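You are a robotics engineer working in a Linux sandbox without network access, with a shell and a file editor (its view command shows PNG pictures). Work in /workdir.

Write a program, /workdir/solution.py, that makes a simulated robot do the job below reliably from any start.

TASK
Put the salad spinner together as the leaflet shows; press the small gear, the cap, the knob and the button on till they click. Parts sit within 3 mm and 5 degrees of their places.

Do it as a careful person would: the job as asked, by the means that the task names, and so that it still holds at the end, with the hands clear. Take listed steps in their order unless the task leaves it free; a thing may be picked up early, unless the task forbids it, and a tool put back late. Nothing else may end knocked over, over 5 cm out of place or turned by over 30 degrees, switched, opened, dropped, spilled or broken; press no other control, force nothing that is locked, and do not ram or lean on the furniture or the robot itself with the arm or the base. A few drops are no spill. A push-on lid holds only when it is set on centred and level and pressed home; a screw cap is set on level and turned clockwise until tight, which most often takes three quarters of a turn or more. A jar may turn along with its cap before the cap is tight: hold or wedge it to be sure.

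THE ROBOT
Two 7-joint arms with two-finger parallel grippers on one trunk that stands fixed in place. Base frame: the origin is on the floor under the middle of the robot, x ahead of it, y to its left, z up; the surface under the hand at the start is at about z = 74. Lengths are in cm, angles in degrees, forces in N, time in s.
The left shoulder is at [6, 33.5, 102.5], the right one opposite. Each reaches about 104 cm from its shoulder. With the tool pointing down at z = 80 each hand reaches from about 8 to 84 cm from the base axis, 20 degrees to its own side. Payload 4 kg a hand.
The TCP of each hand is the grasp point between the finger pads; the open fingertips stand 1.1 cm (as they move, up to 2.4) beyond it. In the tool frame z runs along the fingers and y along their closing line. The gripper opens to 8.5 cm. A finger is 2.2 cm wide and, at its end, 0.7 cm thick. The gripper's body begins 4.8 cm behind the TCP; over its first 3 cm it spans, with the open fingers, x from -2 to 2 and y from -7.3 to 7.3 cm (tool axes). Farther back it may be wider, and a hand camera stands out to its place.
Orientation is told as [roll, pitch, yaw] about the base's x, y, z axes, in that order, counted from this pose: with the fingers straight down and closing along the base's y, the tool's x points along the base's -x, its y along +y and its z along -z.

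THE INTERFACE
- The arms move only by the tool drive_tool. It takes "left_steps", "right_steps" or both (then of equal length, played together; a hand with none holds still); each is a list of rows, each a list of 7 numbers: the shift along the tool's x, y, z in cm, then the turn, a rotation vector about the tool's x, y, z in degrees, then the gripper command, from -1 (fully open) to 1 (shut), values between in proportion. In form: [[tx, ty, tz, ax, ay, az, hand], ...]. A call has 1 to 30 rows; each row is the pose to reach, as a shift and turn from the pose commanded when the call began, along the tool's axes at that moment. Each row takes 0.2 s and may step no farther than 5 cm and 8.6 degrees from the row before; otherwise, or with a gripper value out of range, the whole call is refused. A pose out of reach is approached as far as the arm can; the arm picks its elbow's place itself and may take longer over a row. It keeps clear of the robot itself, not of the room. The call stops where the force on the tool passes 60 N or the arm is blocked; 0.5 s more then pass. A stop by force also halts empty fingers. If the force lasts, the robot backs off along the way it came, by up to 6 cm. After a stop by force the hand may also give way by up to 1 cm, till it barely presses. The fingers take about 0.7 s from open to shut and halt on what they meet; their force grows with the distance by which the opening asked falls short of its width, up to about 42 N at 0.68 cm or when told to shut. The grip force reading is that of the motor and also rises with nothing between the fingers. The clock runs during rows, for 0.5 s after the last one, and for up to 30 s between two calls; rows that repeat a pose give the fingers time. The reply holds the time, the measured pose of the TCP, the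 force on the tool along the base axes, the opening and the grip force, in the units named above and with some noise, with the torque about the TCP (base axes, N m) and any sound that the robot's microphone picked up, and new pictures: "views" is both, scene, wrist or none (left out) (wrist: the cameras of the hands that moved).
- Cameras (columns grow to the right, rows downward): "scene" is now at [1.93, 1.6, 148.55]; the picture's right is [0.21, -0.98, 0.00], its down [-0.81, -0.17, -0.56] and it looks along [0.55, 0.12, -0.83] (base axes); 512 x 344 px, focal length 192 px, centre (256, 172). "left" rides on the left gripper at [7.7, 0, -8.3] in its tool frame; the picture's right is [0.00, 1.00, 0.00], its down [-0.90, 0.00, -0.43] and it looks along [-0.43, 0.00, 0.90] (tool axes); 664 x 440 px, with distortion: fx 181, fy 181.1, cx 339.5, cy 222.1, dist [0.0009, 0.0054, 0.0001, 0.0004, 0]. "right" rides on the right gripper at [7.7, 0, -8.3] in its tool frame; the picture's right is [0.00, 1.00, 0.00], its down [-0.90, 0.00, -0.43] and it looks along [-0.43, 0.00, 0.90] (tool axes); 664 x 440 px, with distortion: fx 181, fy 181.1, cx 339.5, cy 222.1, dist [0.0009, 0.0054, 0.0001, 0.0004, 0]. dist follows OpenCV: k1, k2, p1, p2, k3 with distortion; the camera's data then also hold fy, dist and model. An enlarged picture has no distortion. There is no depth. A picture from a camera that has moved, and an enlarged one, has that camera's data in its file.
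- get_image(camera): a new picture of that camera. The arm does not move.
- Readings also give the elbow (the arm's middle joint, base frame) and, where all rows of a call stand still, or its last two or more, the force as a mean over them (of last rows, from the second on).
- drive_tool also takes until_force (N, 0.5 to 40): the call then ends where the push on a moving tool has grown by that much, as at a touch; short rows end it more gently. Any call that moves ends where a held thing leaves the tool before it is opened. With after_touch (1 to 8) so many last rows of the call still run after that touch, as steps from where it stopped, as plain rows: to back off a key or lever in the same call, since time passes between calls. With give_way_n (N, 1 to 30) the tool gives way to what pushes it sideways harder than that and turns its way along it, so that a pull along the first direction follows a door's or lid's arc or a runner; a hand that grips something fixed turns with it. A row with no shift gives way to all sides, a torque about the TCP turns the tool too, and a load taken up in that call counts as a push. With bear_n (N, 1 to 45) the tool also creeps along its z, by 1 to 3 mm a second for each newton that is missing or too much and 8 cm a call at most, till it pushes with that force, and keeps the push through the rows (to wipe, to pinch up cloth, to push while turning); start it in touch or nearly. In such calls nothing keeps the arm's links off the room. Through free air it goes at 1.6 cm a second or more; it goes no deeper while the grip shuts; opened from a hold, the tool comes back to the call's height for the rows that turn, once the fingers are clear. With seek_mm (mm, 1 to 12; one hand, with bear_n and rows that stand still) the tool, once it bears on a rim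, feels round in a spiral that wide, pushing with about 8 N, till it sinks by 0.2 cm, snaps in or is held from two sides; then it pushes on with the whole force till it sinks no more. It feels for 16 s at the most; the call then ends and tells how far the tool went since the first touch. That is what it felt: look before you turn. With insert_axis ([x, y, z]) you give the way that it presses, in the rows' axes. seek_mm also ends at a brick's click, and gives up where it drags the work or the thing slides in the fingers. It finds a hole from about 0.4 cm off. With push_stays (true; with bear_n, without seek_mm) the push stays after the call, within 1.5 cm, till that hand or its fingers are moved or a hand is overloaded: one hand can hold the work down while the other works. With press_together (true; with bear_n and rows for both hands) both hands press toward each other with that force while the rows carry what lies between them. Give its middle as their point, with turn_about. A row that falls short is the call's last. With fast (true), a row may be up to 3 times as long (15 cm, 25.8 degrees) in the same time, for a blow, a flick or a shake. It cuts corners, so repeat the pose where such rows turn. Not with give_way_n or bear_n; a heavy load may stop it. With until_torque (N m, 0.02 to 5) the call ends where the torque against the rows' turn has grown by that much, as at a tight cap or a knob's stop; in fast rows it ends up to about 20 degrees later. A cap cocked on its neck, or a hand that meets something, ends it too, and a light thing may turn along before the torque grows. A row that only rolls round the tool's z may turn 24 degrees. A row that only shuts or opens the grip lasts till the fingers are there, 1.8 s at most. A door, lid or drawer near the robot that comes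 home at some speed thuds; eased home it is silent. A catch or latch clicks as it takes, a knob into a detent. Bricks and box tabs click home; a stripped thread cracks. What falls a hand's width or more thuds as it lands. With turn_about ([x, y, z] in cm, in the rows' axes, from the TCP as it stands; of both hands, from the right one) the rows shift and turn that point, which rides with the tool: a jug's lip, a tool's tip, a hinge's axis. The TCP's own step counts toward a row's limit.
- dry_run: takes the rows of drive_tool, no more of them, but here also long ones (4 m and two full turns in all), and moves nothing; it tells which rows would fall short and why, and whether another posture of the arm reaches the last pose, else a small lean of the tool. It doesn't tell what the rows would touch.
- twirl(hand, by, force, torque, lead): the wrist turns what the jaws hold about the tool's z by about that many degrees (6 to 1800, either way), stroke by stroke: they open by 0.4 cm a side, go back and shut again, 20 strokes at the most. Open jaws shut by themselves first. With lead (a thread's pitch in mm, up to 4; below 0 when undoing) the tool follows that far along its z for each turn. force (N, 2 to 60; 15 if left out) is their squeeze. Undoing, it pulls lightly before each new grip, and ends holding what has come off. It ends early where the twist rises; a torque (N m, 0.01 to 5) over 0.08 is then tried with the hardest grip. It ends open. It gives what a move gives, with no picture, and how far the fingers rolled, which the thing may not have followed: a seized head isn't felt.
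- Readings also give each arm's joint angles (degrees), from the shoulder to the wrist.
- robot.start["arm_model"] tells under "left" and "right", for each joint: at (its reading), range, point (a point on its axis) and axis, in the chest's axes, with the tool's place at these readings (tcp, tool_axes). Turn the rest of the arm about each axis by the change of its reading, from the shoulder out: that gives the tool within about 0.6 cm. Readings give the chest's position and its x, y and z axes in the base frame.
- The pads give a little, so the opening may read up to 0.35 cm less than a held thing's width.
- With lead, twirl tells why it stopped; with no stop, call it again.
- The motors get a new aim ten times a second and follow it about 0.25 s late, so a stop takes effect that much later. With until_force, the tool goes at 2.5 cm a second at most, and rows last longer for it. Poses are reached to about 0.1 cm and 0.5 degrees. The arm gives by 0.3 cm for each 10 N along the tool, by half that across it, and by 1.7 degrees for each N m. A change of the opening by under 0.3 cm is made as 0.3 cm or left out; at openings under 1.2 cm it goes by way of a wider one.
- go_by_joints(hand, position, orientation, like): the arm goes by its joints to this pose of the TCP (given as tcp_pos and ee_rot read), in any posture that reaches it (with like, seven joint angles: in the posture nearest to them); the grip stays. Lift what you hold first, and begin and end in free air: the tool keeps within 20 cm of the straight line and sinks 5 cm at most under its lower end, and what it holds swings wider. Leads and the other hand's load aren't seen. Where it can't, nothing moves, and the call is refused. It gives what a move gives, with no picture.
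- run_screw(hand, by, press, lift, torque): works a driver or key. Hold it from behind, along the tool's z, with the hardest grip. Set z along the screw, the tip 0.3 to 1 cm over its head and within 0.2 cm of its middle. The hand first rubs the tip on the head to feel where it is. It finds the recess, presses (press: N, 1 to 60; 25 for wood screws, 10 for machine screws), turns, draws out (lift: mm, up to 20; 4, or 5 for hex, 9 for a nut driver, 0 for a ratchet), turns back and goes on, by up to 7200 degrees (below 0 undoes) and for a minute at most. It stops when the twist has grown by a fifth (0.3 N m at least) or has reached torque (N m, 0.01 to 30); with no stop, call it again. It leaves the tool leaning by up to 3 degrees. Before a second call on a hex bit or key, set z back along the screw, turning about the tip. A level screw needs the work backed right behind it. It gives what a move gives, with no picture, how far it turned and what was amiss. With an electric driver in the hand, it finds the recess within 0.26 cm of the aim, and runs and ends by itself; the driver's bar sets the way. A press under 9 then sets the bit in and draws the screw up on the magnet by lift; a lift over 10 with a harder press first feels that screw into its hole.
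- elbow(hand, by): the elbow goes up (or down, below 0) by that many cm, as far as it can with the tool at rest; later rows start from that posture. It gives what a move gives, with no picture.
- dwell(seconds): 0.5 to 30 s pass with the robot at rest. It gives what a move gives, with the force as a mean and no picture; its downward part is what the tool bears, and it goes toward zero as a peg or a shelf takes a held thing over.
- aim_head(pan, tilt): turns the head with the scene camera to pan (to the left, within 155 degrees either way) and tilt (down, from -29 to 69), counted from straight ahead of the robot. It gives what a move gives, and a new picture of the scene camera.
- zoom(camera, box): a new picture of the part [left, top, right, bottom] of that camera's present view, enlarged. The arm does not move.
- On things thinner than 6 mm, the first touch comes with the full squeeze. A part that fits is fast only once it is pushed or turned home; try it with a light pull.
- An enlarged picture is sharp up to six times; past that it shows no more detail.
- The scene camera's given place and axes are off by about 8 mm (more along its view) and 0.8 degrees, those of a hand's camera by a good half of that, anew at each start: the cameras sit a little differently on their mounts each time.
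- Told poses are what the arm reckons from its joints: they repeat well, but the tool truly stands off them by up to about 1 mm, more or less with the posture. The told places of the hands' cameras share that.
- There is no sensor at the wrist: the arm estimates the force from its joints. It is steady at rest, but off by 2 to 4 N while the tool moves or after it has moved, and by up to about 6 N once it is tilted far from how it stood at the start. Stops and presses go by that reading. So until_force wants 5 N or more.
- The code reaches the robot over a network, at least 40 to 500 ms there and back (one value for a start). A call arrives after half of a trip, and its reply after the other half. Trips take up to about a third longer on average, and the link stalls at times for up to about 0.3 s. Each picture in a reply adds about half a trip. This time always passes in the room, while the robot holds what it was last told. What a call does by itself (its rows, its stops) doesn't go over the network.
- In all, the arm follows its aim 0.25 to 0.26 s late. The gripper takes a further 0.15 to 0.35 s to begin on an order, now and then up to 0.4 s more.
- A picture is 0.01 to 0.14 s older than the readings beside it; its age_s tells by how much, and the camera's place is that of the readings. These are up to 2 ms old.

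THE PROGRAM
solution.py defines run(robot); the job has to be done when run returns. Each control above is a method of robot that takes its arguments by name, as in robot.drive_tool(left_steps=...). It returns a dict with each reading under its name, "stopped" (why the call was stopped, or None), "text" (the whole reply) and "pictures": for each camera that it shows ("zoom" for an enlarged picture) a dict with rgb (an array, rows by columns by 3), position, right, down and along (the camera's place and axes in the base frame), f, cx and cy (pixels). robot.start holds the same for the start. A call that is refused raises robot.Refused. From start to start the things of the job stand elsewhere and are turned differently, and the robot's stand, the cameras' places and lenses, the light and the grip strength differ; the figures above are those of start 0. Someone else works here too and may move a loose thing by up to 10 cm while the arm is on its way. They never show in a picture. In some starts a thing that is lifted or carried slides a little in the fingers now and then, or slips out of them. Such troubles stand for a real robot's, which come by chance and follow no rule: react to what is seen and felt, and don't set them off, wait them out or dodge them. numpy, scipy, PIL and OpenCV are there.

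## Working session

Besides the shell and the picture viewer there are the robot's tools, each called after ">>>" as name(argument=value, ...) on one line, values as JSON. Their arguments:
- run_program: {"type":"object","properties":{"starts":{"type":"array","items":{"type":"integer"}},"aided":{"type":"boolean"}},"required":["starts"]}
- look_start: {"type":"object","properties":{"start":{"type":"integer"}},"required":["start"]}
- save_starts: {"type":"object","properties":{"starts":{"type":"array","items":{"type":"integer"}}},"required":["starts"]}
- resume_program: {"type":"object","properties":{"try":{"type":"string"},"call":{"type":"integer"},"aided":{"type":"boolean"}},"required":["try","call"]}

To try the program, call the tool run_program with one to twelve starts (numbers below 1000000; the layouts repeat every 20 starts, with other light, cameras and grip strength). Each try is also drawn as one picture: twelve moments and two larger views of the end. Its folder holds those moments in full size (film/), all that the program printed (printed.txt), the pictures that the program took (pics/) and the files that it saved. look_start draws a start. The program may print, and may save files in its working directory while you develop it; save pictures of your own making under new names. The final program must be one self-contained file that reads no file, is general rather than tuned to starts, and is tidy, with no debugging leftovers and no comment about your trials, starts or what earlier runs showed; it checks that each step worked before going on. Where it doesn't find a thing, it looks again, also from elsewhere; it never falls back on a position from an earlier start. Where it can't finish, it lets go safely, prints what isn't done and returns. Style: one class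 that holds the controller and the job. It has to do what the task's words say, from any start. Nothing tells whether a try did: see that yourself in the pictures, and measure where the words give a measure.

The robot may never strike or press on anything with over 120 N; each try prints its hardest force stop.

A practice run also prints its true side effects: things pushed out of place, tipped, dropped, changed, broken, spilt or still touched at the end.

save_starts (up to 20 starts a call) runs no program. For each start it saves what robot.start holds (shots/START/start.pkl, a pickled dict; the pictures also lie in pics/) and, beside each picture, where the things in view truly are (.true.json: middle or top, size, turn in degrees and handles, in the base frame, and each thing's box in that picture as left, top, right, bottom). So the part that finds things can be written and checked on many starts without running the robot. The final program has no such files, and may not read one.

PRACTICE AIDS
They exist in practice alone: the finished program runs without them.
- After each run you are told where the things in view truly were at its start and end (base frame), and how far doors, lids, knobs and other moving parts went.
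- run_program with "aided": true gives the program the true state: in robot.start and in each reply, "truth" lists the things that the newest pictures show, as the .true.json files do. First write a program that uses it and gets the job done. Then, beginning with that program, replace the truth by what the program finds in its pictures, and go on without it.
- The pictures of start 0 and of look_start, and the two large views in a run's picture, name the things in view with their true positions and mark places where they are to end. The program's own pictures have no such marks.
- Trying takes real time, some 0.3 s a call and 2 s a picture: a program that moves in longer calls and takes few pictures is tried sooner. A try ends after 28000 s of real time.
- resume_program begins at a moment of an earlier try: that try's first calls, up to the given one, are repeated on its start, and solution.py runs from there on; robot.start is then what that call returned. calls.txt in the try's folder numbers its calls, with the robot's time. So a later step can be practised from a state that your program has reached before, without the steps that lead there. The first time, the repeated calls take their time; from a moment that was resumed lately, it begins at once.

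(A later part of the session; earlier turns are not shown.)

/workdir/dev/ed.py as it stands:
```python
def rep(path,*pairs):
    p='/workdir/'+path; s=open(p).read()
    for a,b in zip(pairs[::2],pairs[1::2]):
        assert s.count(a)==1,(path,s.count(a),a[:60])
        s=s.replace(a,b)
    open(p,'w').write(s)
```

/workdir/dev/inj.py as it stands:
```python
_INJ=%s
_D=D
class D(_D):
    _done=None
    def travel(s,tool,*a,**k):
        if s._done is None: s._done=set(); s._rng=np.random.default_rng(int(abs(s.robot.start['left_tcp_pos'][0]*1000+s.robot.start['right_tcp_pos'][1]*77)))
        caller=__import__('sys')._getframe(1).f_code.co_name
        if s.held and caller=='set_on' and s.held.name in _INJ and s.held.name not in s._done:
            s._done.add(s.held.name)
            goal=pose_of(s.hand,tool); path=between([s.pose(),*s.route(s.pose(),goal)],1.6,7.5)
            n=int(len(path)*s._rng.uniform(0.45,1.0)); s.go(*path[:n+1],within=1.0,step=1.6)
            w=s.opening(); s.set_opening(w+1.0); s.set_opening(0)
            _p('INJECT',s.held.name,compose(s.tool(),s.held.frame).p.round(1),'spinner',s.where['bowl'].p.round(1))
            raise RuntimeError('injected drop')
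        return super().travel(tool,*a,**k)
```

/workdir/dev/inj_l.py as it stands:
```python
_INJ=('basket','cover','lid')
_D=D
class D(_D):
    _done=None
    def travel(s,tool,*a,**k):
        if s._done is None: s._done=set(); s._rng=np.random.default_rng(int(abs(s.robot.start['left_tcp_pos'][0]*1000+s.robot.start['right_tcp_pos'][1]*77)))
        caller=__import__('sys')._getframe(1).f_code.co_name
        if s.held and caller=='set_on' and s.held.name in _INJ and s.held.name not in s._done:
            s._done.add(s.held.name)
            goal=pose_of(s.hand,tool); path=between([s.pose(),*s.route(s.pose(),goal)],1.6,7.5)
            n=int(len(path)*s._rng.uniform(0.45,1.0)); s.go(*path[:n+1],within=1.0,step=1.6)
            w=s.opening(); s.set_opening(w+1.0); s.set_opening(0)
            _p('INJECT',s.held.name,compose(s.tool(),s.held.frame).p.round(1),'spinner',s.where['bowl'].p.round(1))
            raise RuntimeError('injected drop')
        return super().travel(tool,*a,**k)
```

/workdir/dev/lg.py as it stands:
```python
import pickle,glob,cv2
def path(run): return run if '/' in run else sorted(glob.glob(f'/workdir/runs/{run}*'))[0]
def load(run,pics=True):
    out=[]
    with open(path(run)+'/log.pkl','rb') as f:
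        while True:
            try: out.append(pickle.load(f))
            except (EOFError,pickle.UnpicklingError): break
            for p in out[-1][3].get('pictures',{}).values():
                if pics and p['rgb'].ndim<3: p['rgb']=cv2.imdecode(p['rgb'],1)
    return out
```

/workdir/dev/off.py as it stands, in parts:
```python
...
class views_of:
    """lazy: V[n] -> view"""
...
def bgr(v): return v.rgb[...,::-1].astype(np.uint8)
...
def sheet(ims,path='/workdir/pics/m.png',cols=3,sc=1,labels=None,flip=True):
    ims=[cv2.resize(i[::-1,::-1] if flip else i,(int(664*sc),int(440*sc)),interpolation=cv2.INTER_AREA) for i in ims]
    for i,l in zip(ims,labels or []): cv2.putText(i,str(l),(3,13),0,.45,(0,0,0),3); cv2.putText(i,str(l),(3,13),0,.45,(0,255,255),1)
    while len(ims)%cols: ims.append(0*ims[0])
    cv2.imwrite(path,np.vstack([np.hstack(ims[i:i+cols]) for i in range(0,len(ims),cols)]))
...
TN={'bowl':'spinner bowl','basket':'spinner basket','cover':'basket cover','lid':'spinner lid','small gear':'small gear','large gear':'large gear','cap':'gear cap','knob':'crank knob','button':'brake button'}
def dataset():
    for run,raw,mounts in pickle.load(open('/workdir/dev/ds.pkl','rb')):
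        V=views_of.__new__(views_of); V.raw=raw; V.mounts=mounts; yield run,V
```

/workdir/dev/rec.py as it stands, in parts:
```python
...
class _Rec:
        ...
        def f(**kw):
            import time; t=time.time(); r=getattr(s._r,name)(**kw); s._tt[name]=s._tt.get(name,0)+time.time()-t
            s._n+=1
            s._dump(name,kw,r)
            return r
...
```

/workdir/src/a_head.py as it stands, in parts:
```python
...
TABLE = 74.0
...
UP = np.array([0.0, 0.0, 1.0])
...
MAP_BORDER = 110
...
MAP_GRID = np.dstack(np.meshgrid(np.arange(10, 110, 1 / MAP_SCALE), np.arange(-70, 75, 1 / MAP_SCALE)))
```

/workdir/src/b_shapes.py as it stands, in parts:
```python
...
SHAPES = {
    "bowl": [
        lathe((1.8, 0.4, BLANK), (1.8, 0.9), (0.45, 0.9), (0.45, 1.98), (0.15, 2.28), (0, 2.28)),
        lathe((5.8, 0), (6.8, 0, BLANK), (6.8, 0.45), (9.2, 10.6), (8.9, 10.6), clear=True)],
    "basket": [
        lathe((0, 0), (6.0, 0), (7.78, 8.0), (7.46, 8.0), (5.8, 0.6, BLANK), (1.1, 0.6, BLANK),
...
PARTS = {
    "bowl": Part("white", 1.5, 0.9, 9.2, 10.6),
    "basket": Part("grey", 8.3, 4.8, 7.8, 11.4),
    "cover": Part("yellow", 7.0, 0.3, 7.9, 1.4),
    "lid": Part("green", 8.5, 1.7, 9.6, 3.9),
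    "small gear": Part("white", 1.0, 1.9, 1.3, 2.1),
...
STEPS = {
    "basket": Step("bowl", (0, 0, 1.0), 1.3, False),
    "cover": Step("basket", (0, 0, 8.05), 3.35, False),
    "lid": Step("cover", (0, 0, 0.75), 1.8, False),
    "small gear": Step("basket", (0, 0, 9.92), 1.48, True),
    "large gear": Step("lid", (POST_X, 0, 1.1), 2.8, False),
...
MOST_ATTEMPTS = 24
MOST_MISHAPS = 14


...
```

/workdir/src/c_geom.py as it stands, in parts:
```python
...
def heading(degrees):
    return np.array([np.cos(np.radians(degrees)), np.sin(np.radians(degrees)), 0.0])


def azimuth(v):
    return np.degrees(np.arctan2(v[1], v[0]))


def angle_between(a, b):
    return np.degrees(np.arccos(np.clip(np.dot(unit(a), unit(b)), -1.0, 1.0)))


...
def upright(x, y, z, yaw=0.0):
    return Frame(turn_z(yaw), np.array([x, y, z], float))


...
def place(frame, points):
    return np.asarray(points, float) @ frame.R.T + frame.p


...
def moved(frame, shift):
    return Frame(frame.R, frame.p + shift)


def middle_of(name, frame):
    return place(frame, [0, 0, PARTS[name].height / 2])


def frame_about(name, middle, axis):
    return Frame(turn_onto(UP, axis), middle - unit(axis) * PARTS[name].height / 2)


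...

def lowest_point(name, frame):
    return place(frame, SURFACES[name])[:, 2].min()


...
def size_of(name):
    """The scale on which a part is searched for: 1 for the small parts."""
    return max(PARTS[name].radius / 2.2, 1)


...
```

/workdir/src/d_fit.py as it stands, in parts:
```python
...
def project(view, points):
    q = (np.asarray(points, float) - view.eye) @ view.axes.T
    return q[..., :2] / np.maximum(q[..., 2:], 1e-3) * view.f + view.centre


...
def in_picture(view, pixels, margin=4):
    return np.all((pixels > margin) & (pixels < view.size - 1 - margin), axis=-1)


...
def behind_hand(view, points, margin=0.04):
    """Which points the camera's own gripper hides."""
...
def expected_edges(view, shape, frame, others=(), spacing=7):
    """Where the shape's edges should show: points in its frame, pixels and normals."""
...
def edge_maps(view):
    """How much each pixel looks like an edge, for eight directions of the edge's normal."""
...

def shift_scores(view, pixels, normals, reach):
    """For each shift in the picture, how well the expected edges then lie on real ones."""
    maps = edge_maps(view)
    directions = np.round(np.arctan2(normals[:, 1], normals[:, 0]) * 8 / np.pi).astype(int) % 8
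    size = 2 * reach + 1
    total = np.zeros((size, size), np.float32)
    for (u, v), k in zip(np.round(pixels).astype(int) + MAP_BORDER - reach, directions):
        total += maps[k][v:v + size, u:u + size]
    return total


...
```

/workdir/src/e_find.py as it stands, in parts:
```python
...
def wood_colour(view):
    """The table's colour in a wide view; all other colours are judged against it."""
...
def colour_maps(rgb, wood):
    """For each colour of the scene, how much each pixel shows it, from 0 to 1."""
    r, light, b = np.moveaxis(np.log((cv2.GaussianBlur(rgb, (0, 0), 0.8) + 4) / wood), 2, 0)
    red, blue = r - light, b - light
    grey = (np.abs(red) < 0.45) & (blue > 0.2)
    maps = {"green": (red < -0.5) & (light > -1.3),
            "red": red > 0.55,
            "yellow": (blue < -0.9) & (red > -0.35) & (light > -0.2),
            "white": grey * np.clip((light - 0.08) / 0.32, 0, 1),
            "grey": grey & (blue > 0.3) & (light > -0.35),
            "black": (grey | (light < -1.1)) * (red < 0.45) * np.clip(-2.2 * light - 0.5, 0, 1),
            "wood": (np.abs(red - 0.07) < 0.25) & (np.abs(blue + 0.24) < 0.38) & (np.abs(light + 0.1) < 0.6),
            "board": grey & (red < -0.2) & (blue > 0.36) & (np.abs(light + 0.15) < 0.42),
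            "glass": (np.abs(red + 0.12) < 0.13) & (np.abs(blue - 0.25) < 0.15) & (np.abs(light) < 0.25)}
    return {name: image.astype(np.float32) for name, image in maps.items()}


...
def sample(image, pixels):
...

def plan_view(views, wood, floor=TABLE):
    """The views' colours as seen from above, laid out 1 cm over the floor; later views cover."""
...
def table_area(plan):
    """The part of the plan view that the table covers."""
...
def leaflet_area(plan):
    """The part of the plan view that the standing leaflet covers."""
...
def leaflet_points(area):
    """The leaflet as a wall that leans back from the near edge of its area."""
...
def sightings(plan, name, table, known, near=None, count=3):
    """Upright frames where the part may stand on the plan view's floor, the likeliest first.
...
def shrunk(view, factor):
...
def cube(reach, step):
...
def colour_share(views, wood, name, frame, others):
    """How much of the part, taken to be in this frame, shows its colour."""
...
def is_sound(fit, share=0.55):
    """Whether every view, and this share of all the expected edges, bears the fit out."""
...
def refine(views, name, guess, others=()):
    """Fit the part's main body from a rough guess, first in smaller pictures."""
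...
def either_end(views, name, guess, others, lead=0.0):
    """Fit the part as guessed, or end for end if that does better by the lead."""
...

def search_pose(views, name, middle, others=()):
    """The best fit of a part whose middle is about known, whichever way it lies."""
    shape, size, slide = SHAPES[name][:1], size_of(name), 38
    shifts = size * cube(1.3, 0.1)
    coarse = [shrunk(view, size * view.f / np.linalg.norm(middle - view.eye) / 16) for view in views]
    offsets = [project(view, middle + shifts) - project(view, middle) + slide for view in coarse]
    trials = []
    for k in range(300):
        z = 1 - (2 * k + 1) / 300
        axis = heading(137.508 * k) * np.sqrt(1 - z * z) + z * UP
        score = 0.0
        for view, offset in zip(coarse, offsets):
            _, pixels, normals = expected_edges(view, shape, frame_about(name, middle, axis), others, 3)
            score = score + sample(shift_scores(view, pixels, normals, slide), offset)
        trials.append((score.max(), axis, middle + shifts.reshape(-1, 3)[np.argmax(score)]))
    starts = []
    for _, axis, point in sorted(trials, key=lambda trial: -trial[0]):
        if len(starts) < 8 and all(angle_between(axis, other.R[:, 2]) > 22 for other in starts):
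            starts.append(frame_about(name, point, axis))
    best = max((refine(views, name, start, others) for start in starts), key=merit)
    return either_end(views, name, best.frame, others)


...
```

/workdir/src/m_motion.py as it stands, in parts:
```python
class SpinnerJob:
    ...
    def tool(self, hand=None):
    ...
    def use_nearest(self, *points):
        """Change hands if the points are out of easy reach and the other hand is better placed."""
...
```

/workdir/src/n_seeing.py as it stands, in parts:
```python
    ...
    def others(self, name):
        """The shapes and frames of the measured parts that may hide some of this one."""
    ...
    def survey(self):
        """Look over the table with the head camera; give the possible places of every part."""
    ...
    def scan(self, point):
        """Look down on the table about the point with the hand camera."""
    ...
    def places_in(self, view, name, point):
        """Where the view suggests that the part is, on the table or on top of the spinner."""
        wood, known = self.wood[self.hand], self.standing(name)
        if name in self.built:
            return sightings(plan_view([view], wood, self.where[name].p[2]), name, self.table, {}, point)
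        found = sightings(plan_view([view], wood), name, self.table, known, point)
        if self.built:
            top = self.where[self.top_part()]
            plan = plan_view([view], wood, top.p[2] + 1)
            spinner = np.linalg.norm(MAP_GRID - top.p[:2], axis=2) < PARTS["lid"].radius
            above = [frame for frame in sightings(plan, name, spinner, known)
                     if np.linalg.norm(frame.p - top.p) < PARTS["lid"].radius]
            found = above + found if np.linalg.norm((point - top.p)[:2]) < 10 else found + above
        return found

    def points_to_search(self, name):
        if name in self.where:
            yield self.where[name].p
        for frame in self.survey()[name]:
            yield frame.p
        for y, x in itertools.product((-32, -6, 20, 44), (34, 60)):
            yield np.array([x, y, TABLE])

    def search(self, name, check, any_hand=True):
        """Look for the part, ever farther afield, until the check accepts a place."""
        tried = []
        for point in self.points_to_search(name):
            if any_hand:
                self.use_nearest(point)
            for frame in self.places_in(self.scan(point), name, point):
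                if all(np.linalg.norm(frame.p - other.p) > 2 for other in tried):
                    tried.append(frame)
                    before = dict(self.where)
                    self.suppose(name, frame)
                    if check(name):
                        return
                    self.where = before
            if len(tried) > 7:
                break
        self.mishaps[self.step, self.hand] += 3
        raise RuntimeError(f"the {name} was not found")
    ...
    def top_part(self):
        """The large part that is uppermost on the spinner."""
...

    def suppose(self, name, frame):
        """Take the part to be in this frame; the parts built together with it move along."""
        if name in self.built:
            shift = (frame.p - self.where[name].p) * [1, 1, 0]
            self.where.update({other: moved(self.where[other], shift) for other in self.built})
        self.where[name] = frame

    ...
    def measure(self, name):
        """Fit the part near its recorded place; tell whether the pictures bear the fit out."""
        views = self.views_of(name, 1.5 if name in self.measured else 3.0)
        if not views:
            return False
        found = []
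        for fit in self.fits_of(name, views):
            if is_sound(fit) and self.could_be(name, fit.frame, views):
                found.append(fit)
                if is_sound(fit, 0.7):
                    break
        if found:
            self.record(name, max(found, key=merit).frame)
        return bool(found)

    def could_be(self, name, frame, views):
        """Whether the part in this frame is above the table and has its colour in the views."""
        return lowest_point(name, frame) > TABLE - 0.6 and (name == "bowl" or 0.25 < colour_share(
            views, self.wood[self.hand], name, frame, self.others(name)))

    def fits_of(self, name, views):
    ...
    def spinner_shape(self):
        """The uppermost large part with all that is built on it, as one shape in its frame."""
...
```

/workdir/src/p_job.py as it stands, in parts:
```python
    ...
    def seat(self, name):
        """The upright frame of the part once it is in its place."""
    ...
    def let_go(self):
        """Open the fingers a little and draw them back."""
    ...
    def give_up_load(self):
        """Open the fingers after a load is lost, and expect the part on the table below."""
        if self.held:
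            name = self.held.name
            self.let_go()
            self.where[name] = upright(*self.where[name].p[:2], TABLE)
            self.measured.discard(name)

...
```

```bash
cd /workdir; cat > /tmp/e1.py <<'EOF'
import sys; sys.path.insert(0,'/workdir/dev')
from ed import rep
rep('src/e_find.py','''def search_pose(views, name, middle, others=()):
    """The best fit of a part whose middle is about known, whichever way it lies."""
    shape, size, slide = SHAPES[name][:1], size_of(name), 38
    shifts = size * cube(1.3, 0.1)
    coarse = [shrunk(view, size * view.f / np.linalg.norm(middle - view.eye) / 16) for view in views]
    offsets = [project(view, middle + shifts) - project(view, middle) + slide for view in coarse]
    trials = []
    for k in range(300):
        z = 1 - (2 * k + 1) / 300
        axis = heading(137.508 * k) * np.sqrt(1 - z * z) + z * UP
        score = 0.0
        for view, offset in zip(coarse, offsets):
            _, pixels, normals = expected_edges(view, shape, frame_about(name, middle, axis), others, 3)
            score = score + sample(shift_scores(view, pixels, normals, slide), offset)
        trials.append((score.max(), axis, middle + shifts.reshape(-1, 3)[np.argmax(score)]))
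    starts = []
    for _, axis, point in sorted(trials, key=lambda trial: -trial[0]):
        if len(starts) < 8 and all(angle_between(axis, other.R[:, 2]) > 22 for other in starts):
            starts.append(frame_about(name, point, axis))
    best = max((refine(views, name, start, others) for start in starts), key=merit)
    return either_end(views, name, best.frame, others)
''','''def coarse_views(views, name, middle):
    """The views on the scale at which the part is searched for near this point."""
    return [shrunk(view, size_of(name) * view.f / np.linalg.norm(middle - view.eye) / 16)
            for view in views]


def pose_trials(coarse, name, middle, axes, others):
    """For each axis, the frame near the middle in which the part lies best on edges, scored."""
    shape, shifts, slide = SHAPES[name][:1], size_of(name) * cube(1.3, 0.1), 38
    offsets = [project(view, middle + shifts) - project(view, middle) + slide for view in coarse]
    for axis in axes:
        frame, score = frame_about(name, middle, axis), 0.0
        for view, offset in zip(coarse, offsets):
            _, pixels, normals = expected_edges(view, shape, frame, others, 3)
            score = score + sample(shift_scores(view, pixels, normals, slide), offset)
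        yield score.max(), moved(frame, shifts.reshape(-1, 3)[np.argmax(score)])


def best_distinct(trials, count, differ):
    """The best frames of the scored ones that all differ from each other."""
    frames = []
    for _, frame in sorted(trials, key=lambda trial: -trial[0]):
        if len(frames) < count and all(differ(frame, other) for other in frames):
            frames.append(frame)
    return frames


def search_pose(views, name, middle, others=()):
    """The best fit of a part whose middle is about known, whichever way it lies."""
    trials = pose_trials(coarse_views(views, name, middle), name, middle, directions(300), others)
    starts = best_distinct(trials, 8, lambda a, b: angle_between(a.R[:, 2], b.R[:, 2]) > 22)
    best = max((refine(views, name, start, others) for start in starts), key=merit)
    return either_end(views, name, best.frame, others)


def outline_sightings(views, wood, name, shape, lid):
    """Frames in which the part may lie on the lid, by the edges that the lid's shape leaves over."""
    floor = place(lid, [0, 0, STEPS["button"].seat[2]])
    coarse = coarse_views(views, name, floor)
    for view, full in zip(coarse, views):
        colour = cv2.resize(colour_maps(full.rgb, wood)[PARTS[name].colour], tuple(view.size))
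        masks = [cv2.erode(colour, np.ones((7, 7))) for _ in range(8)]
        _, pixels, normals = expected_edges(view, shape, lid, spacing=2)
        for pixel, k, beside in zip(np.int32(pixels), direction_bins(normals), itertools.repeat((-1, 0, 1))):
            for step in beside:
                cv2.circle(masks[(k + step) % 8], pixel.tolist(), 4, 0, -1)
        view.maps = [image * np.pad(mask, MAP_BORDER) for image, mask in zip(edge_maps(view), masks)]
    cells = [floor + [x, y, 1.6] for x, y in itertools.product(np.arange(-7.5, 8, 2.5), repeat=2)
             if np.hypot(x, y) < 9]
    trials = [trial for cell in cells
              for trial in pose_trials(coarse, name, cell, directions(120)[:60], [(shape, lid)])]
    return best_distinct(trials, 2, lambda a, b: np.linalg.norm(
        middle_of(name, a) - middle_of(name, b)) > 2.5)
''')
rep('src/c_geom.py','''def azimuth(v):''','''def directions(count):
    """So many directions, spread evenly from straight up to straight down."""
    heights = 1 - (2 * np.arange(count) + 1) / count
    return [heading(137.508 * k) * np.sqrt(1 - z * z) + z * UP for k, z in enumerate(heights)]


def azimuth(v):''')
rep('src/d_fit.py','''def shift_scores(view, pixels, normals, reach):''','''def direction_bins(normals):
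    return np.round(np.arctan2(normals[:, 1], normals[:, 0]) * 8 / np.pi).astype(int) % 8


def shift_scores(view, pixels, normals, reach):''','''    directions = np.round(np.arctan2(normals[:, 1], normals[:, 0]) * 8 / np.pi).astype(int) % 8
''','','''MAP_BORDER - reach, directions):''','''MAP_BORDER - reach, direction_bins(normals)):''')
rep('src/e_find.py','''        for pixel, k, beside in zip(np.int32(pixels), direction_bins(normals), itertools.repeat((-1, 0, 1))):
            for step in beside:
''','''        for pixel, k in zip(np.int32(pixels), direction_bins(normals)):
            for step in (-1, 0, 1):
''')
EOF
python3 /tmp/e1.py; cd dev; cat > t25.py <<'EOF'
exec(open('off.py').read())
import re,time
for run in ('018_start300','018_start302','018_start304'):
    V=views_of(run); tr=open('/workdir/runs/'+run+'/trace.txt').read(); wood={}
    for m in re.finditer(r'^(\d+) (.) scan',tr,re.M): wood.setdefault(m[2],wood_colour(V[int(m[1])])) if m[2] not in wood else 0
    m=re.findall(r'fit_large lid \[(.*?)\] t\S+ y(\S+)',tr)[-1]; lid=upright(*np.fromstring(m[0],sep=' '),float(m[1]))
    n0=int(re.search(r'^(\d+) . INJECT knob',tr,re.M)[1]); k=0
    for m in re.finditer(r'^(\d+) (.) scan knob',tr,re.M):
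        n=int(m[1])
        if n<n0 or k>3: continue
        v=V[n]; true=np.array(v.truth[TN['knob']]['centre'])
        if not in_picture(v,project(v,true),20) or true[2]<80: continue
        k+=1; t=time.time(); F=outline_sightings([v],wood[m[2]],'knob',SHAPES['lid'],lid)
        print(run,n,[(middle_of('knob',f)-true).round(1).tolist() for f in F],'%.1fs'%(time.time()-t),flush=True)
EOF
timeout 500 python3 t25.py
```

```text
018_start300 608 [[0.1, 0.3, -1.6], [3.1, 0.8, -1.5]] 2.9s
018_start300 669 [[0.1, 0.1, 0.2], [3.2, 11.3, 0.9]] 2.9s
018_start300 696 [[0.0, -0.1, -0.7], [3.2, 11.2, 0.9]] 2.8s
018_start300 698 [[-6.6, 8.8, 0.9], [-6.6, -2.1, -1.7]] 2.9s
018_start302 484 [[-3.0, 1.4, 0.1], [0.0, -0.0, 0.6]] 2.8s
018_start302 617 [[0.0, -0.1, -0.2], [1.8, 5.8, 1.8]] 2.9s
018_start304 605 [[-0.0, -0.1, -0.1], [3.6, 1.1, -0.7]] 3.0s
018_start304 671 [[4.8, 3.2, -0.5], [1.2, -0.3, 1.3]] 3.0s
```

```bash
cd /workdir/dev; awk '$1>=212 && $1<=260' ../runs/018_start301/trace.txt | grep -v ends | cut -c1-150; awk '$1>=341 && $1<=369' ../runs/018_start301/trace.txt | grep -v ends | cut -c1-150;  cat > t23.py <<'EOF'
exec(open('off.py').read())
ims=[];L=[]
V=views_of('018_start301')
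for n in (236,259,309,341):
    v=V[n]; im=bgr(v).copy(); u=project(v,v.truth['small gear']['centre']); cv2.circle(im,tuple(np.int32(u).tolist()),18,(255,0,255),1); ims.append(im); L.append(n)
sheet(ims,cols=2,labels=L,sc=.8)
EOF
python3 t23.py
```

```text
212 l plan small gear stage t90 pick [ 55.  -1.  77.  -0.  10. 126.] put [65. -2. 77. -0.  0.  9.] tips [-0.33  0.44  2.05] p-90 h0.90 o1.2 2.6s 3 dry
216 l here small gear [56.34 -2.65 75.23] t100.0 y43 sup 0.93 73/78 st0.00 err [-0.06 -0.   -0.05] T100 d [ 0.04  0.01 -0.01] w 3.08
218 l feel left 0.07 F [0.2, 0.0, -2.2] 
221 l MISHAP RuntimeError: a move was stopped: stopped in row 11 (left hand): the held thing left the tool; the commanded pose is now the measured one
225 l STEP small gear t 452.8
231 l search_pose small gear [58.99 -7.39 78.06] t84.2 y37 sup 0.16 11/65 st0.01 err [  1.09 -15.56   3.07] T100 
231 l search_pose small gear [59.61 -3.99 74.65] t124.2 y-155 sup 0.10 9/78 st0.01 err [  0.15 -11.46  -1.04] T100 
236 r scan small gear [[48.8, -21.1, 74.0], [47.8, -26.0, 74.0], [46.1, -19.5, 74.0]] [58.6, 7.4, 75.1]
242 r search_pose small gear [ 46.3  -21.4   74.52] t31.3 y0 sup 0.33 40/111 st0.00 err [-12.28 -29.35   0.32] T100 
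242 r search_pose small gear [ 47.67 -21.54  75.14] t122.5 y-60 sup 0.32 29/84 st0.00 err [-10.41 -28.23  -0.52] T100 
246 r search_pose small gear [ 47.27 -23.58  75.22] t136.7 y168 sup 0.29 22/56 st0.01 err [-10.68 -31.27  -0.65] T100 
246 r search_pose small gear [ 49.73 -23.92  76.39] t112.1 y-62 sup 0.26 25/87 st0.03 err [ -9.52 -32.05   0.9 ] T100 
251 r search_pose small gear [ 47.95 -23.76  75.22] t120.4 y73 sup 0.32 32/88 st0.01 err [-11.28 -30.51  -0.41] T100 
251 r search_pose small gear [ 47.04 -21.37  74.82] t111.6 y-1 sup 0.29 32/90 st0.00 err [-11.6  -27.79  -0.66] T100 
256 r survey lid:1/6.0 cover:0 baske:3/36.3 bowl:3/59.7 knob:1/2.5 butto:1/2.0 cap:1/2.2 large:1/2.3 small:3/33.0 leaf 74.0
259 r scan small gear [[48.5, -21.3, 74.0], [45.3, -20.6, 74.0], [48.2, -25.2, 74.0]] [58.6, 7.4, 75.1]
341 l scan small gear [[58.4, 7.2, 74.0]] [58.6, 7.4, 75.1]
347 l search_pose small gear [58.54  6.3  75.45] t82.8 y-5 sup 0.46 43/82 st0.01 err [ 0.03 -0.06  0.48] T100 
347 l search_pose small gear [58.62  8.4  75.31] t103.1 y-0 sup 0.53 50/90 st0.01 err [ 0.01 -0.02 -0.03] T100 
349 l MISHAP RuntimeError: there is no way to take the small gear @ ['bring', 'bring', 'choose', 'choose'] [-16.4, 47.2, -55.7, 73.0, 38.1, 78.9, 71.7
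351 l STEP small gear t 712.1
357 l either_end small gear [58.65  8.45 75.22] t99.3 y-2 sup 0.63 86/117 st0.01 err [ 0.01  0.01 -0.05] T100 
359 l MISHAP RuntimeError: there is no way to take the small gear @ ['bring', 'bring', 'choose', 'choose'] [-13.8, 43.6, -47.5, 74.4, 31.9, 75.1, 75.5
361 l STEP small gear t 736.1
366 r either_end small gear [58.62  8.4  75.34] t100.6 y-2 sup 0.78 96/116 st0.03 err [-0.02 -0.03  0.05] T100 
369 r plan small gear stage t90 pick [ 59.   6.  77.   0.  11. -92.] put [ 61.  -4.  77.   0.   0. -11.] tips [ 0.02 -0.55  2.05] p-90 h0.90 o0.8 3.3s
```

View /workdir/pics/m.png

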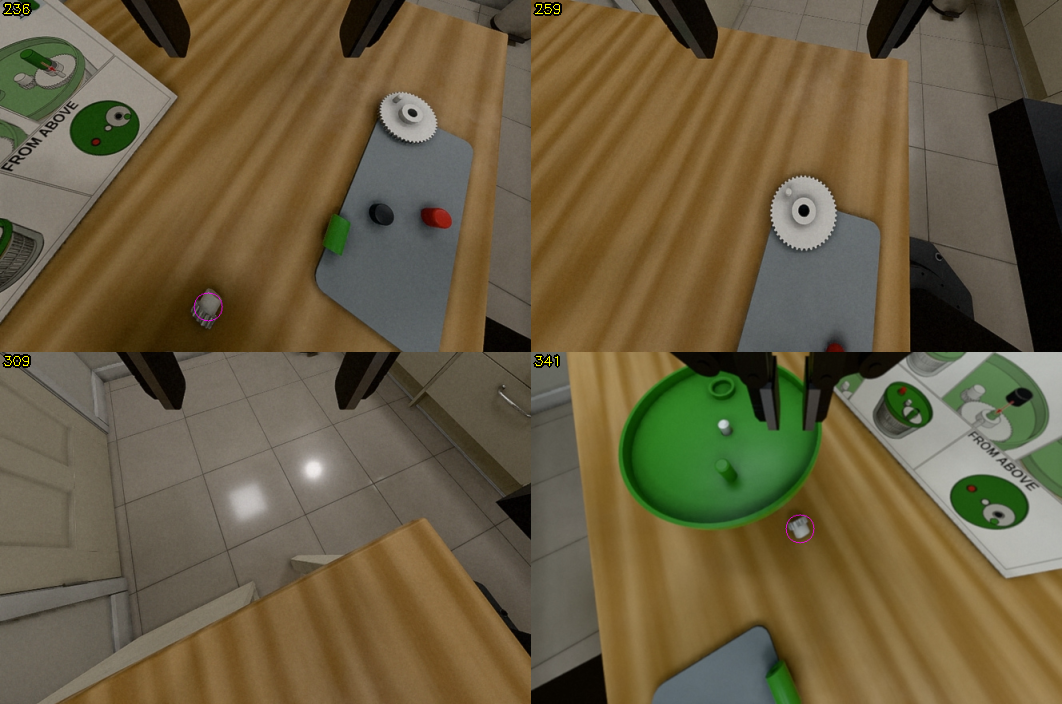

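```bash
cd /workdir; cat > /tmp/e1.py <<'EOF'
import sys; sys.path.insert(0,'/workdir/dev')
from ed import rep
rep('src/e_find.py','''    grey = (np.abs(red) < 0.45) & (blue > 0.2)
''','''    grey = (np.abs(red) < 0.45) & (blue > 0.2)
    wooden = np.float32((np.abs(red - 0.07) < 0.25) & (np.abs(blue + 0.24) < 0.38))
    weight, shade = (cv2.blur(image, (61, 61)) for image in (wooden, wooden * np.minimum(light, 0)))
    unshaded = light - shade / (weight + 0.1)
''','''"white": grey * np.clip((light - 0.08) / 0.32, 0, 1),''','''"white": grey * np.clip((unshaded - 0.08) / 0.32, 0, 1),''',
'''"wood": (np.abs(red - 0.07) < 0.25) & (np.abs(blue + 0.24) < 0.38) & (np.abs(light + 0.1) < 0.6),''','''"wood": wooden * (np.abs(unshaded + 0.1) < 0.6),''')
EOF
cd dev; cat > t26.py <<'EOF'
exec(open('off.py').read())
import re,time
out=[]
for run in sorted(glob.glob('/workdir/runs/01[4-8]_*')):
    V=views_of(run); tr=open(run+'/trace.txt').read(); wood={}
    for m in re.finditer(r'^(\d+) (.) scan',tr,re.M): wood.setdefault(m[2],wood_colour(V[int(m[1])])) if m[2] not in wood else 0
    for m in re.finditer(r'^(\d+) (.) scan',tr,re.M):
        v=V[int(m[1])]
        for name in ('small gear','large gear'):
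            if TN[name] not in v.truth: continue
            true=np.array(v.truth[TN[name]]['centre'])
            if true[2]>77 or not in_picture(v,project(v,true),25) or behind_hand(v,true[None],1)[0]: continue
            plan=plan_view([v],wood[m[2]]); known={n:upright(*v.truth[TN[n]]['centre'][:2],74) for n in ('large gear','basket') if TN[n] in v.truth and v.truth[TN[n]]['centre'][2]<80}
            F=sightings(plan,name,np.ones(MAP_GRID.shape[:2],bool),known,true)
            d=[np.linalg.norm((f.p-true)[:2]) for f in F]; r=next((i for i,x in enumerate(d) if x<2.5),9)
            out.append((name,r))
            if r: print(run[-12:],m[1],name,r,np.round(d,1),flush=True)
print(Counter(out))
EOF
timeout 280 python3 t26.py; python3 /tmp/e1.py; echo new; timeout 280 python3 t26.py
```

```text
018_start301 236 small gear 9 [19.7 21.8 39.1]
018_start301 269 small gear 9 [24.7 19.8 35.5]
018_start301 341 small gear 2 [19.3 21.3  0.2]
Counter({('large gear', 0): 45, ('small gear', 0): 14, ('small gear', 9): 2, ('small gear', 2): 1})
new
014_start106 10 small gear 1 [ 5.6  0.2 15. ]
018_start301 236 small gear 9 [19.3 21.5 19.3]
018_start301 269 small gear 1 [24.5  0.5 19.3]
Counter({('large gear', 0): 45, ('small gear', 0): 14, ('small gear', 1): 2, ('small gear', 9): 1})
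```

```bash
cd /workdir/dev; cat > t27.py <<'EOF'
exec(open('off.py').read())
import re
run='/workdir/runs/018_start301'
V=views_of(run); tr=open(run+'/trace.txt').read(); wood={}
for m in re.finditer(r'^(\d+) (.) scan',tr,re.M): wood.setdefault(m[2],wood_colour(V[int(m[1])])) if m[2] not in wood else 0
v=V[236]; u,w=np.int32(project(v,v.truth['small gear']['centre']))
L=np.log((cv2.GaussianBlur(v.rgb,(0,0),.8)+4)/wood['r']); print(wood)
for du in (-60,-40,-25,-8,0,8,25,40,60):
    r,l,b=L[w,u+du]; print(du,'red %.2f light %.2f blue %.2f'%(r-l,l,b-l),{k:round(float(m[w,u+du]),2) for k,m in colour_maps(v.rgb,wood['r']).items() if m[w,u+du]>0})
u,w=np.int32(project(v,np.array([44,-16,74.7]))); r,l,b=L[w,u]; print('board red %.2f light %.2f blue %.2f'%(r-l,l,b-l))
EOF
python3 t27.py
```

```text
{'r': array([129., 100.,  60.], dtype=float32), 'l': array([130., 104.,  59.], dtype=float32)}
-60 red 0.06 light -0.37 blue -0.24 {'wood': 1.0}
-40 red 0.12 light -0.59 blue -0.56 {'wood': 1.0}
-25 red 0.10 light -0.76 blue -1.01 {}
-8 red -0.23 light 0.08 blue 0.41 {'white': 1.0, 'grey': 1.0, 'board': 1.0}
0 red -0.24 light 0.08 blue 0.42 {'white': 1.0, 'grey': 1.0, 'board': 1.0}
8 red -0.20 light -0.29 blue 0.42 {'white': 0.05, 'grey': 1.0, 'black': 0.14, 'board': 1.0}
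25 red 0.14 light -0.99 blue -1.30 {}
40 red 0.12 light -0.83 blue -1.27 {}
60 red 0.11 light -0.67 blue -0.86 {}
board red -0.29 light 0.07 blue 0.54
```

```bash
cd /workdir; cat > /tmp/e1.py <<'EOF'
import sys; sys.path.insert(0,'/workdir/dev')
from ed import rep
rep('src/e_find.py','''    wooden = np.float32((np.abs(red - 0.07) < 0.25) & (np.abs(blue + 0.24) < 0.38))
    weight, shade = (cv2.blur(image, (61, 61)) for image in (wooden, wooden * np.minimum(light, 0)))
''','''    dark = np.clip(light, -1.2, 0)
    wooden = np.float32((np.abs(red - 0.07) < 0.25) & (dark - 0.62 < blue) & (blue < 0.14) & (dark > -1.2))
    weight, shade = (cv2.blur(image, (61, 61)) for image in (wooden, wooden * dark))
''','''    return best_distinct(trials, 2, lambda''','''    return best_distinct(trials, 3, lambda''')
rep('src/n_seeing.py','''        if self.built:
            top = self.where[self.top_part()]
            plan''','''        if self.built and not self.blends_in(name):
            top = self.where[self.top_part()]
            plan''',
'''    def points_to_search(self, name):
        if name in self.where:
            yield self.where[name].p
        for frame in self.survey()[name]:
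            yield frame.p
        for y, x in itertools.product((-32, -6, 20, 44), (34, 60)):
            yield np.array([x, y, TABLE])

    def search(self, name, check, any_hand=True):
        """Look for the part, ever farther afield, until the check accepts a place."""
        tried = []
        for point in self.points_to_search(name):
            if any_hand:
                self.use_nearest(point)
            for frame in self.places_in(self.scan(point), name, point):
                if all(np.linalg.norm(frame.p - other.p) > 2 for other in tried):
                    tried.append(frame)
                    before = dict(self.where)
                    self.suppose(name, frame)
                    if check(name):
                        return
                    self.where = before
            if len(tried) > 7:
                break
''','''    def blends_in(self, name):
        """Whether the part could lie on the lid without showing by its colour."""
        return "lid" in self.built and name not in self.built and PARTS[name].colour == PARTS["lid"].colour

    def places_on_lid(self, name):
        self.use_nearest(self.where["lid"].p)
        views = self.views_of("lid", 1.0)
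        return views and outline_sightings(views, self.wood[self.hand], name, self.spinner_shape(),
                                           self.where["lid"])

    def points_to_search(self, name):
        if name in self.where:
            yield self.where[name].p
        for frame in self.survey()[name]:
            yield frame.p
        points = [np.array([x, y, TABLE]) for x in (36, 62) for y in (-34, -8, 18, 44)]
        yield from sorted(points, key=lambda point: np.linalg.norm(point - self.where.get(name, NOWHERE).p))

    def places_to_try(self, name, any_hand):
        """Places where the part may be, from views ever farther afield."""
        for count, point in enumerate(self.points_to_search(name)):
            if any_hand:
                self.use_nearest(point)
            yield from self.places_in(self.scan(point), name, point)
            if count == 0 and self.blends_in(name):
                yield from self.places_on_lid(name)

    def search(self, name, check, any_hand=True):
        """Look for the part until the check accepts a place."""
        tried = []
        for frame in self.places_to_try(name, any_hand):
            if all(np.linalg.norm(frame.p - other.p) > 2 for other in tried) and self.has_room(name, frame):
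                tried.append(frame)
                before = dict(self.where)
                self.suppose(name, frame)
                if check(name):
                    return
                self.where = before
                if len(tried) == MOST_PLACES:
                    break
''',
'''            if is_sound(fit) and self.could_be(name, fit.frame, views):
''','''            if is_sound(fit) and fit.confirmed > 38 and self.could_be(name, fit.frame, views):
''',
'''    def could_be(self, name, frame, views):
        """Whether the part in this frame is above the table and has its colour in the views."""
        return lowest_point(name, frame) > TABLE - 0.6 and (name == "bowl" or 0.25 < colour_share(
            views, self.wood[self.hand], name, frame, self.others(name)))
''','''    def has_room(self, name, frame):
        """Whether the part in this frame would be above the table and in front of the leaflet."""
        x, y, _ = middle_of(name, frame)
        foot = self.leaflet[np.abs(self.leaflet[:, 1] - y) < 2, 0].min(initial=np.inf)
        return lowest_point(name, frame) > TABLE - 0.6 and x < foot - 1.5

    def could_be(self, name, frame, views):
        """Whether the part has room in this frame, and its colour there in the views."""
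        return self.has_room(name, frame) and (name == "bowl" or 0.25 < colour_share(
            views, self.wood[self.hand], name, frame, self.others(name)))
''')
rep('src/n_seeing.py','''        points = [np.array([x, y, TABLE]) for x in (36, 62) for y in (-34, -8, 18, 44)]
        yield from sorted(points, key=lambda point: np.linalg.norm(point - self.where.get(name, NOWHERE).p))
''','''        last = self.where[name].p if name in self.where else self.tool().p
        yield from sorted((np.array([x, y, TABLE]) for x in (36, 62) for y in (-34, -8, 18, 44)),
                          key=lambda point: np.linalg.norm(point - last))
''')
rep('src/b_shapes.py','MOST_MISHAPS = 14','MOST_MISHAPS = 14\nMOST_PLACES = 12')
rep('src/p_job.py','''        """Open the fingers after a load is lost, and expect the part on the table below."""
        if self.held:
            name = self.held.name
            self.let_go()
            self.where[name] = upright(*self.where[name].p[:2], TABLE)
''','''        """Open the fingers after a load is lost, and expect the part on what is below."""
        if self.held:
            name, top = self.held.name, self.top_part()
            self.let_go()
            point, below = self.where[name].p, self.where[top].p
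            on_top = np.linalg.norm((point - below)[:2]) < PARTS[top].radius
            self.where[name] = upright(*point[:2], below[2] + 1 if on_top else TABLE)
''')
EOF
python3 /tmp/e1.py; cd dev; timeout 280 python3 t26.py; cat > t28.py <<'EOF'
exec(open('off.py').read())
import re
# leaflet foot against the true places of the parts, over all runs
import lg
for run in sorted(glob.glob('/workdir/runs/01[5-8]_*')):
    V=views_of(run); ns=[n for n in V if V.raw[n][0]['camera']=='scene'][:3]; vs=[V[n] for n in ns]
    plan=plan_view(vs,wood_colour(vs[0])); P=leaflet_points(leaflet_area(plan)); T=vs[-1].truth
    gaps={n:P[np.abs(P[:,1]-T[t]['centre'][1])<2,0].min(initial=999)-T[t]['centre'][0] for n,t in TN.items() if t in T}
    n=min(gaps,key=gaps.get); ta=table_area(plan); xs=MAP_GRID[ta][:,0]; ys=MAP_GRID[ta][:,1]
    print(run[-8:],n,round(gaps[n],1),'table',xs.min(),xs.max(),ys.min(),ys.max(),'min part x',min(T[t]['centre'][0] for t in TN.values() if t in T))
EOF
timeout 250 python3 t28.py
```

```text
014_start110 11 small gear 1 [17.9  0.4  5.1]
Counter({('large gear', 0): 45, ('small gear', 0): 16, ('small gear', 1): 1})
start101 lid 13.2 table 32.0 109.75 -49.75 74.75 min part x 40.9
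start102 cover 14.5 table 28.75 109.25 -55.25 74.5 min part x 33.5
start105 cover 8.2 table 25.25 101.5 -69.0 56.25 min part x 32.9
start107 lid 11.5 table 16.75 94.5 -51.75 74.75 min part x 22.2
start108 bowl 13.0 table 27.25 106.0 -62.75 64.0 min part x 33.6
start111 cover 12.1 table 21.75 101.25 -68.5 59.25 min part x 26.8
start113 bowl 12.9 table 21.5 99.5 -49.25 74.75 min part x 28.6
start119 cover 13.8 table 17.75 95.75 -58.75 67.5 min part x 22.4
start103 cover 12.3 table 32.0 109.5 -67.5 58.75 min part x 37.1
start105 cover 8.5 table 25.25 101.5 -69.0 56.25 min part x 32.9
start109 cover 16.6 table 23.0 102.0 -52.75 74.75 min part x 30.8
start112 bowl 21.8 table 22.75 102.5 -58.0 70.75 min part x 28.4
start114 lid 13.8 table 22.75 101.25 -60.5 66.75 min part x 26.0
start116 cover 14.9 table 17.5 94.75 -48.25 74.75 min part x 20.9
start117 lid 13.3 table 32.5 109.75 -49.25 74.75 min part x 39.3
start119 cover 13.8 table 17.75 95.75 -58.75 67.5 min part x 22.4
start100 cover 12.8 table 33.0 109.75 -53.75 73.75 min part x 37.3
start103 cover 12.3 table 32.0 109.5 -67.5 58.75 min part x 37.1
start115 bowl 17.1 table 30.5 106.25 -56.0 70.0 min part x 38.6
start118 cover 18.2 table 28.0 106.75 -51.75 74.75 min part x 32.9
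start300 cover 13.2 table 33.0 109.75 -55.75 71.75 min part x 37.3
start301 lid 10.8 table 30.75 106.5 -50.25 74.25 min part x 40.9
start302 cover 15.0 table 28.25 109.75 -54.5 74.75 min part x 33.5
start304 cover 8.9 table 32.0 108.25 -62.5 61.5 min part x 34.4
```

```bash
cd /workdir; cat > /tmp/e1.py <<'EOF'
import sys; sys.path.insert(0,'/workdir/dev')
from ed import rep
rep('src/c_geom.py','''def lowest_point(name, frame):''','''def deck_of(name, frame):
    """The middle of the level on which things come to rest on a large part."""
    return place(frame, [0, 0, next(step.seat[2] for step in STEPS.values() if step.base == name)])


def lowest_point(name, frame):''')
rep('src/e_find.py','''    floor = place(lid, [0, 0, STEPS["button"].seat[2]])
''','''    floor = deck_of("lid", lid)
''')
rep('src/n_seeing.py','''            top = self.where[self.top_part()]
            plan = plan_view([view], wood, top.p[2] + 1)
            spinner = np.linalg.norm(MAP_GRID - top.p[:2], axis=2) < PARTS["lid"].radius
            above = [frame for frame in sightings(plan, name, spinner, known)
                     if np.linalg.norm(frame.p - top.p) < PARTS["lid"].radius]
            found = above + found if np.linalg.norm((point - top.p)[:2]) < 10 else found + above
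''','''            deck, radius = self.deck(), PARTS["lid"].radius
            spinner = np.linalg.norm(MAP_GRID - deck[:2], axis=2) < radius
            above = [frame for frame in sightings(plan_view([view], wood, deck[2]), name, spinner, known)
                     if np.linalg.norm(frame.p - deck) < radius]
            found = above + found if np.linalg.norm((point - deck)[:2]) < radius else found + above
''','''    def suppose(self, name, frame):''','''    def deck(self):
        return deck_of(self.top_part(), self.where[self.top_part()])

    def suppose(self, name, frame):''')
rep('src/p_job.py','''            name, top = self.held.name, self.top_part()
            self.let_go()
            point, below = self.where[name].p, self.where[top].p
            on_top = np.linalg.norm((point - below)[:2]) < PARTS[top].radius
            self.where[name] = upright(*point[:2], below[2] + 1 if on_top else TABLE)
''','''            name = self.held.name
            self.let_go()
            point, deck = self.where[name].p, self.deck()
            on_top = np.linalg.norm((point - deck)[:2]) < PARTS[self.top_part()].radius
            self.where[name] = upright(*point[:2], deck[2] if on_top else TABLE)
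''')
EOF
python3 /tmp/e1.py; python3 - <<'EOF'
s=open('/workdir/dev/inj.py').read()
open('/workdir/dev/inj_l.py','w').write(s%"('basket','cover','lid','knob')")
EOF
dev/build.sh rec.py dbg.py inj_l.py
```

```text
(no output)
```

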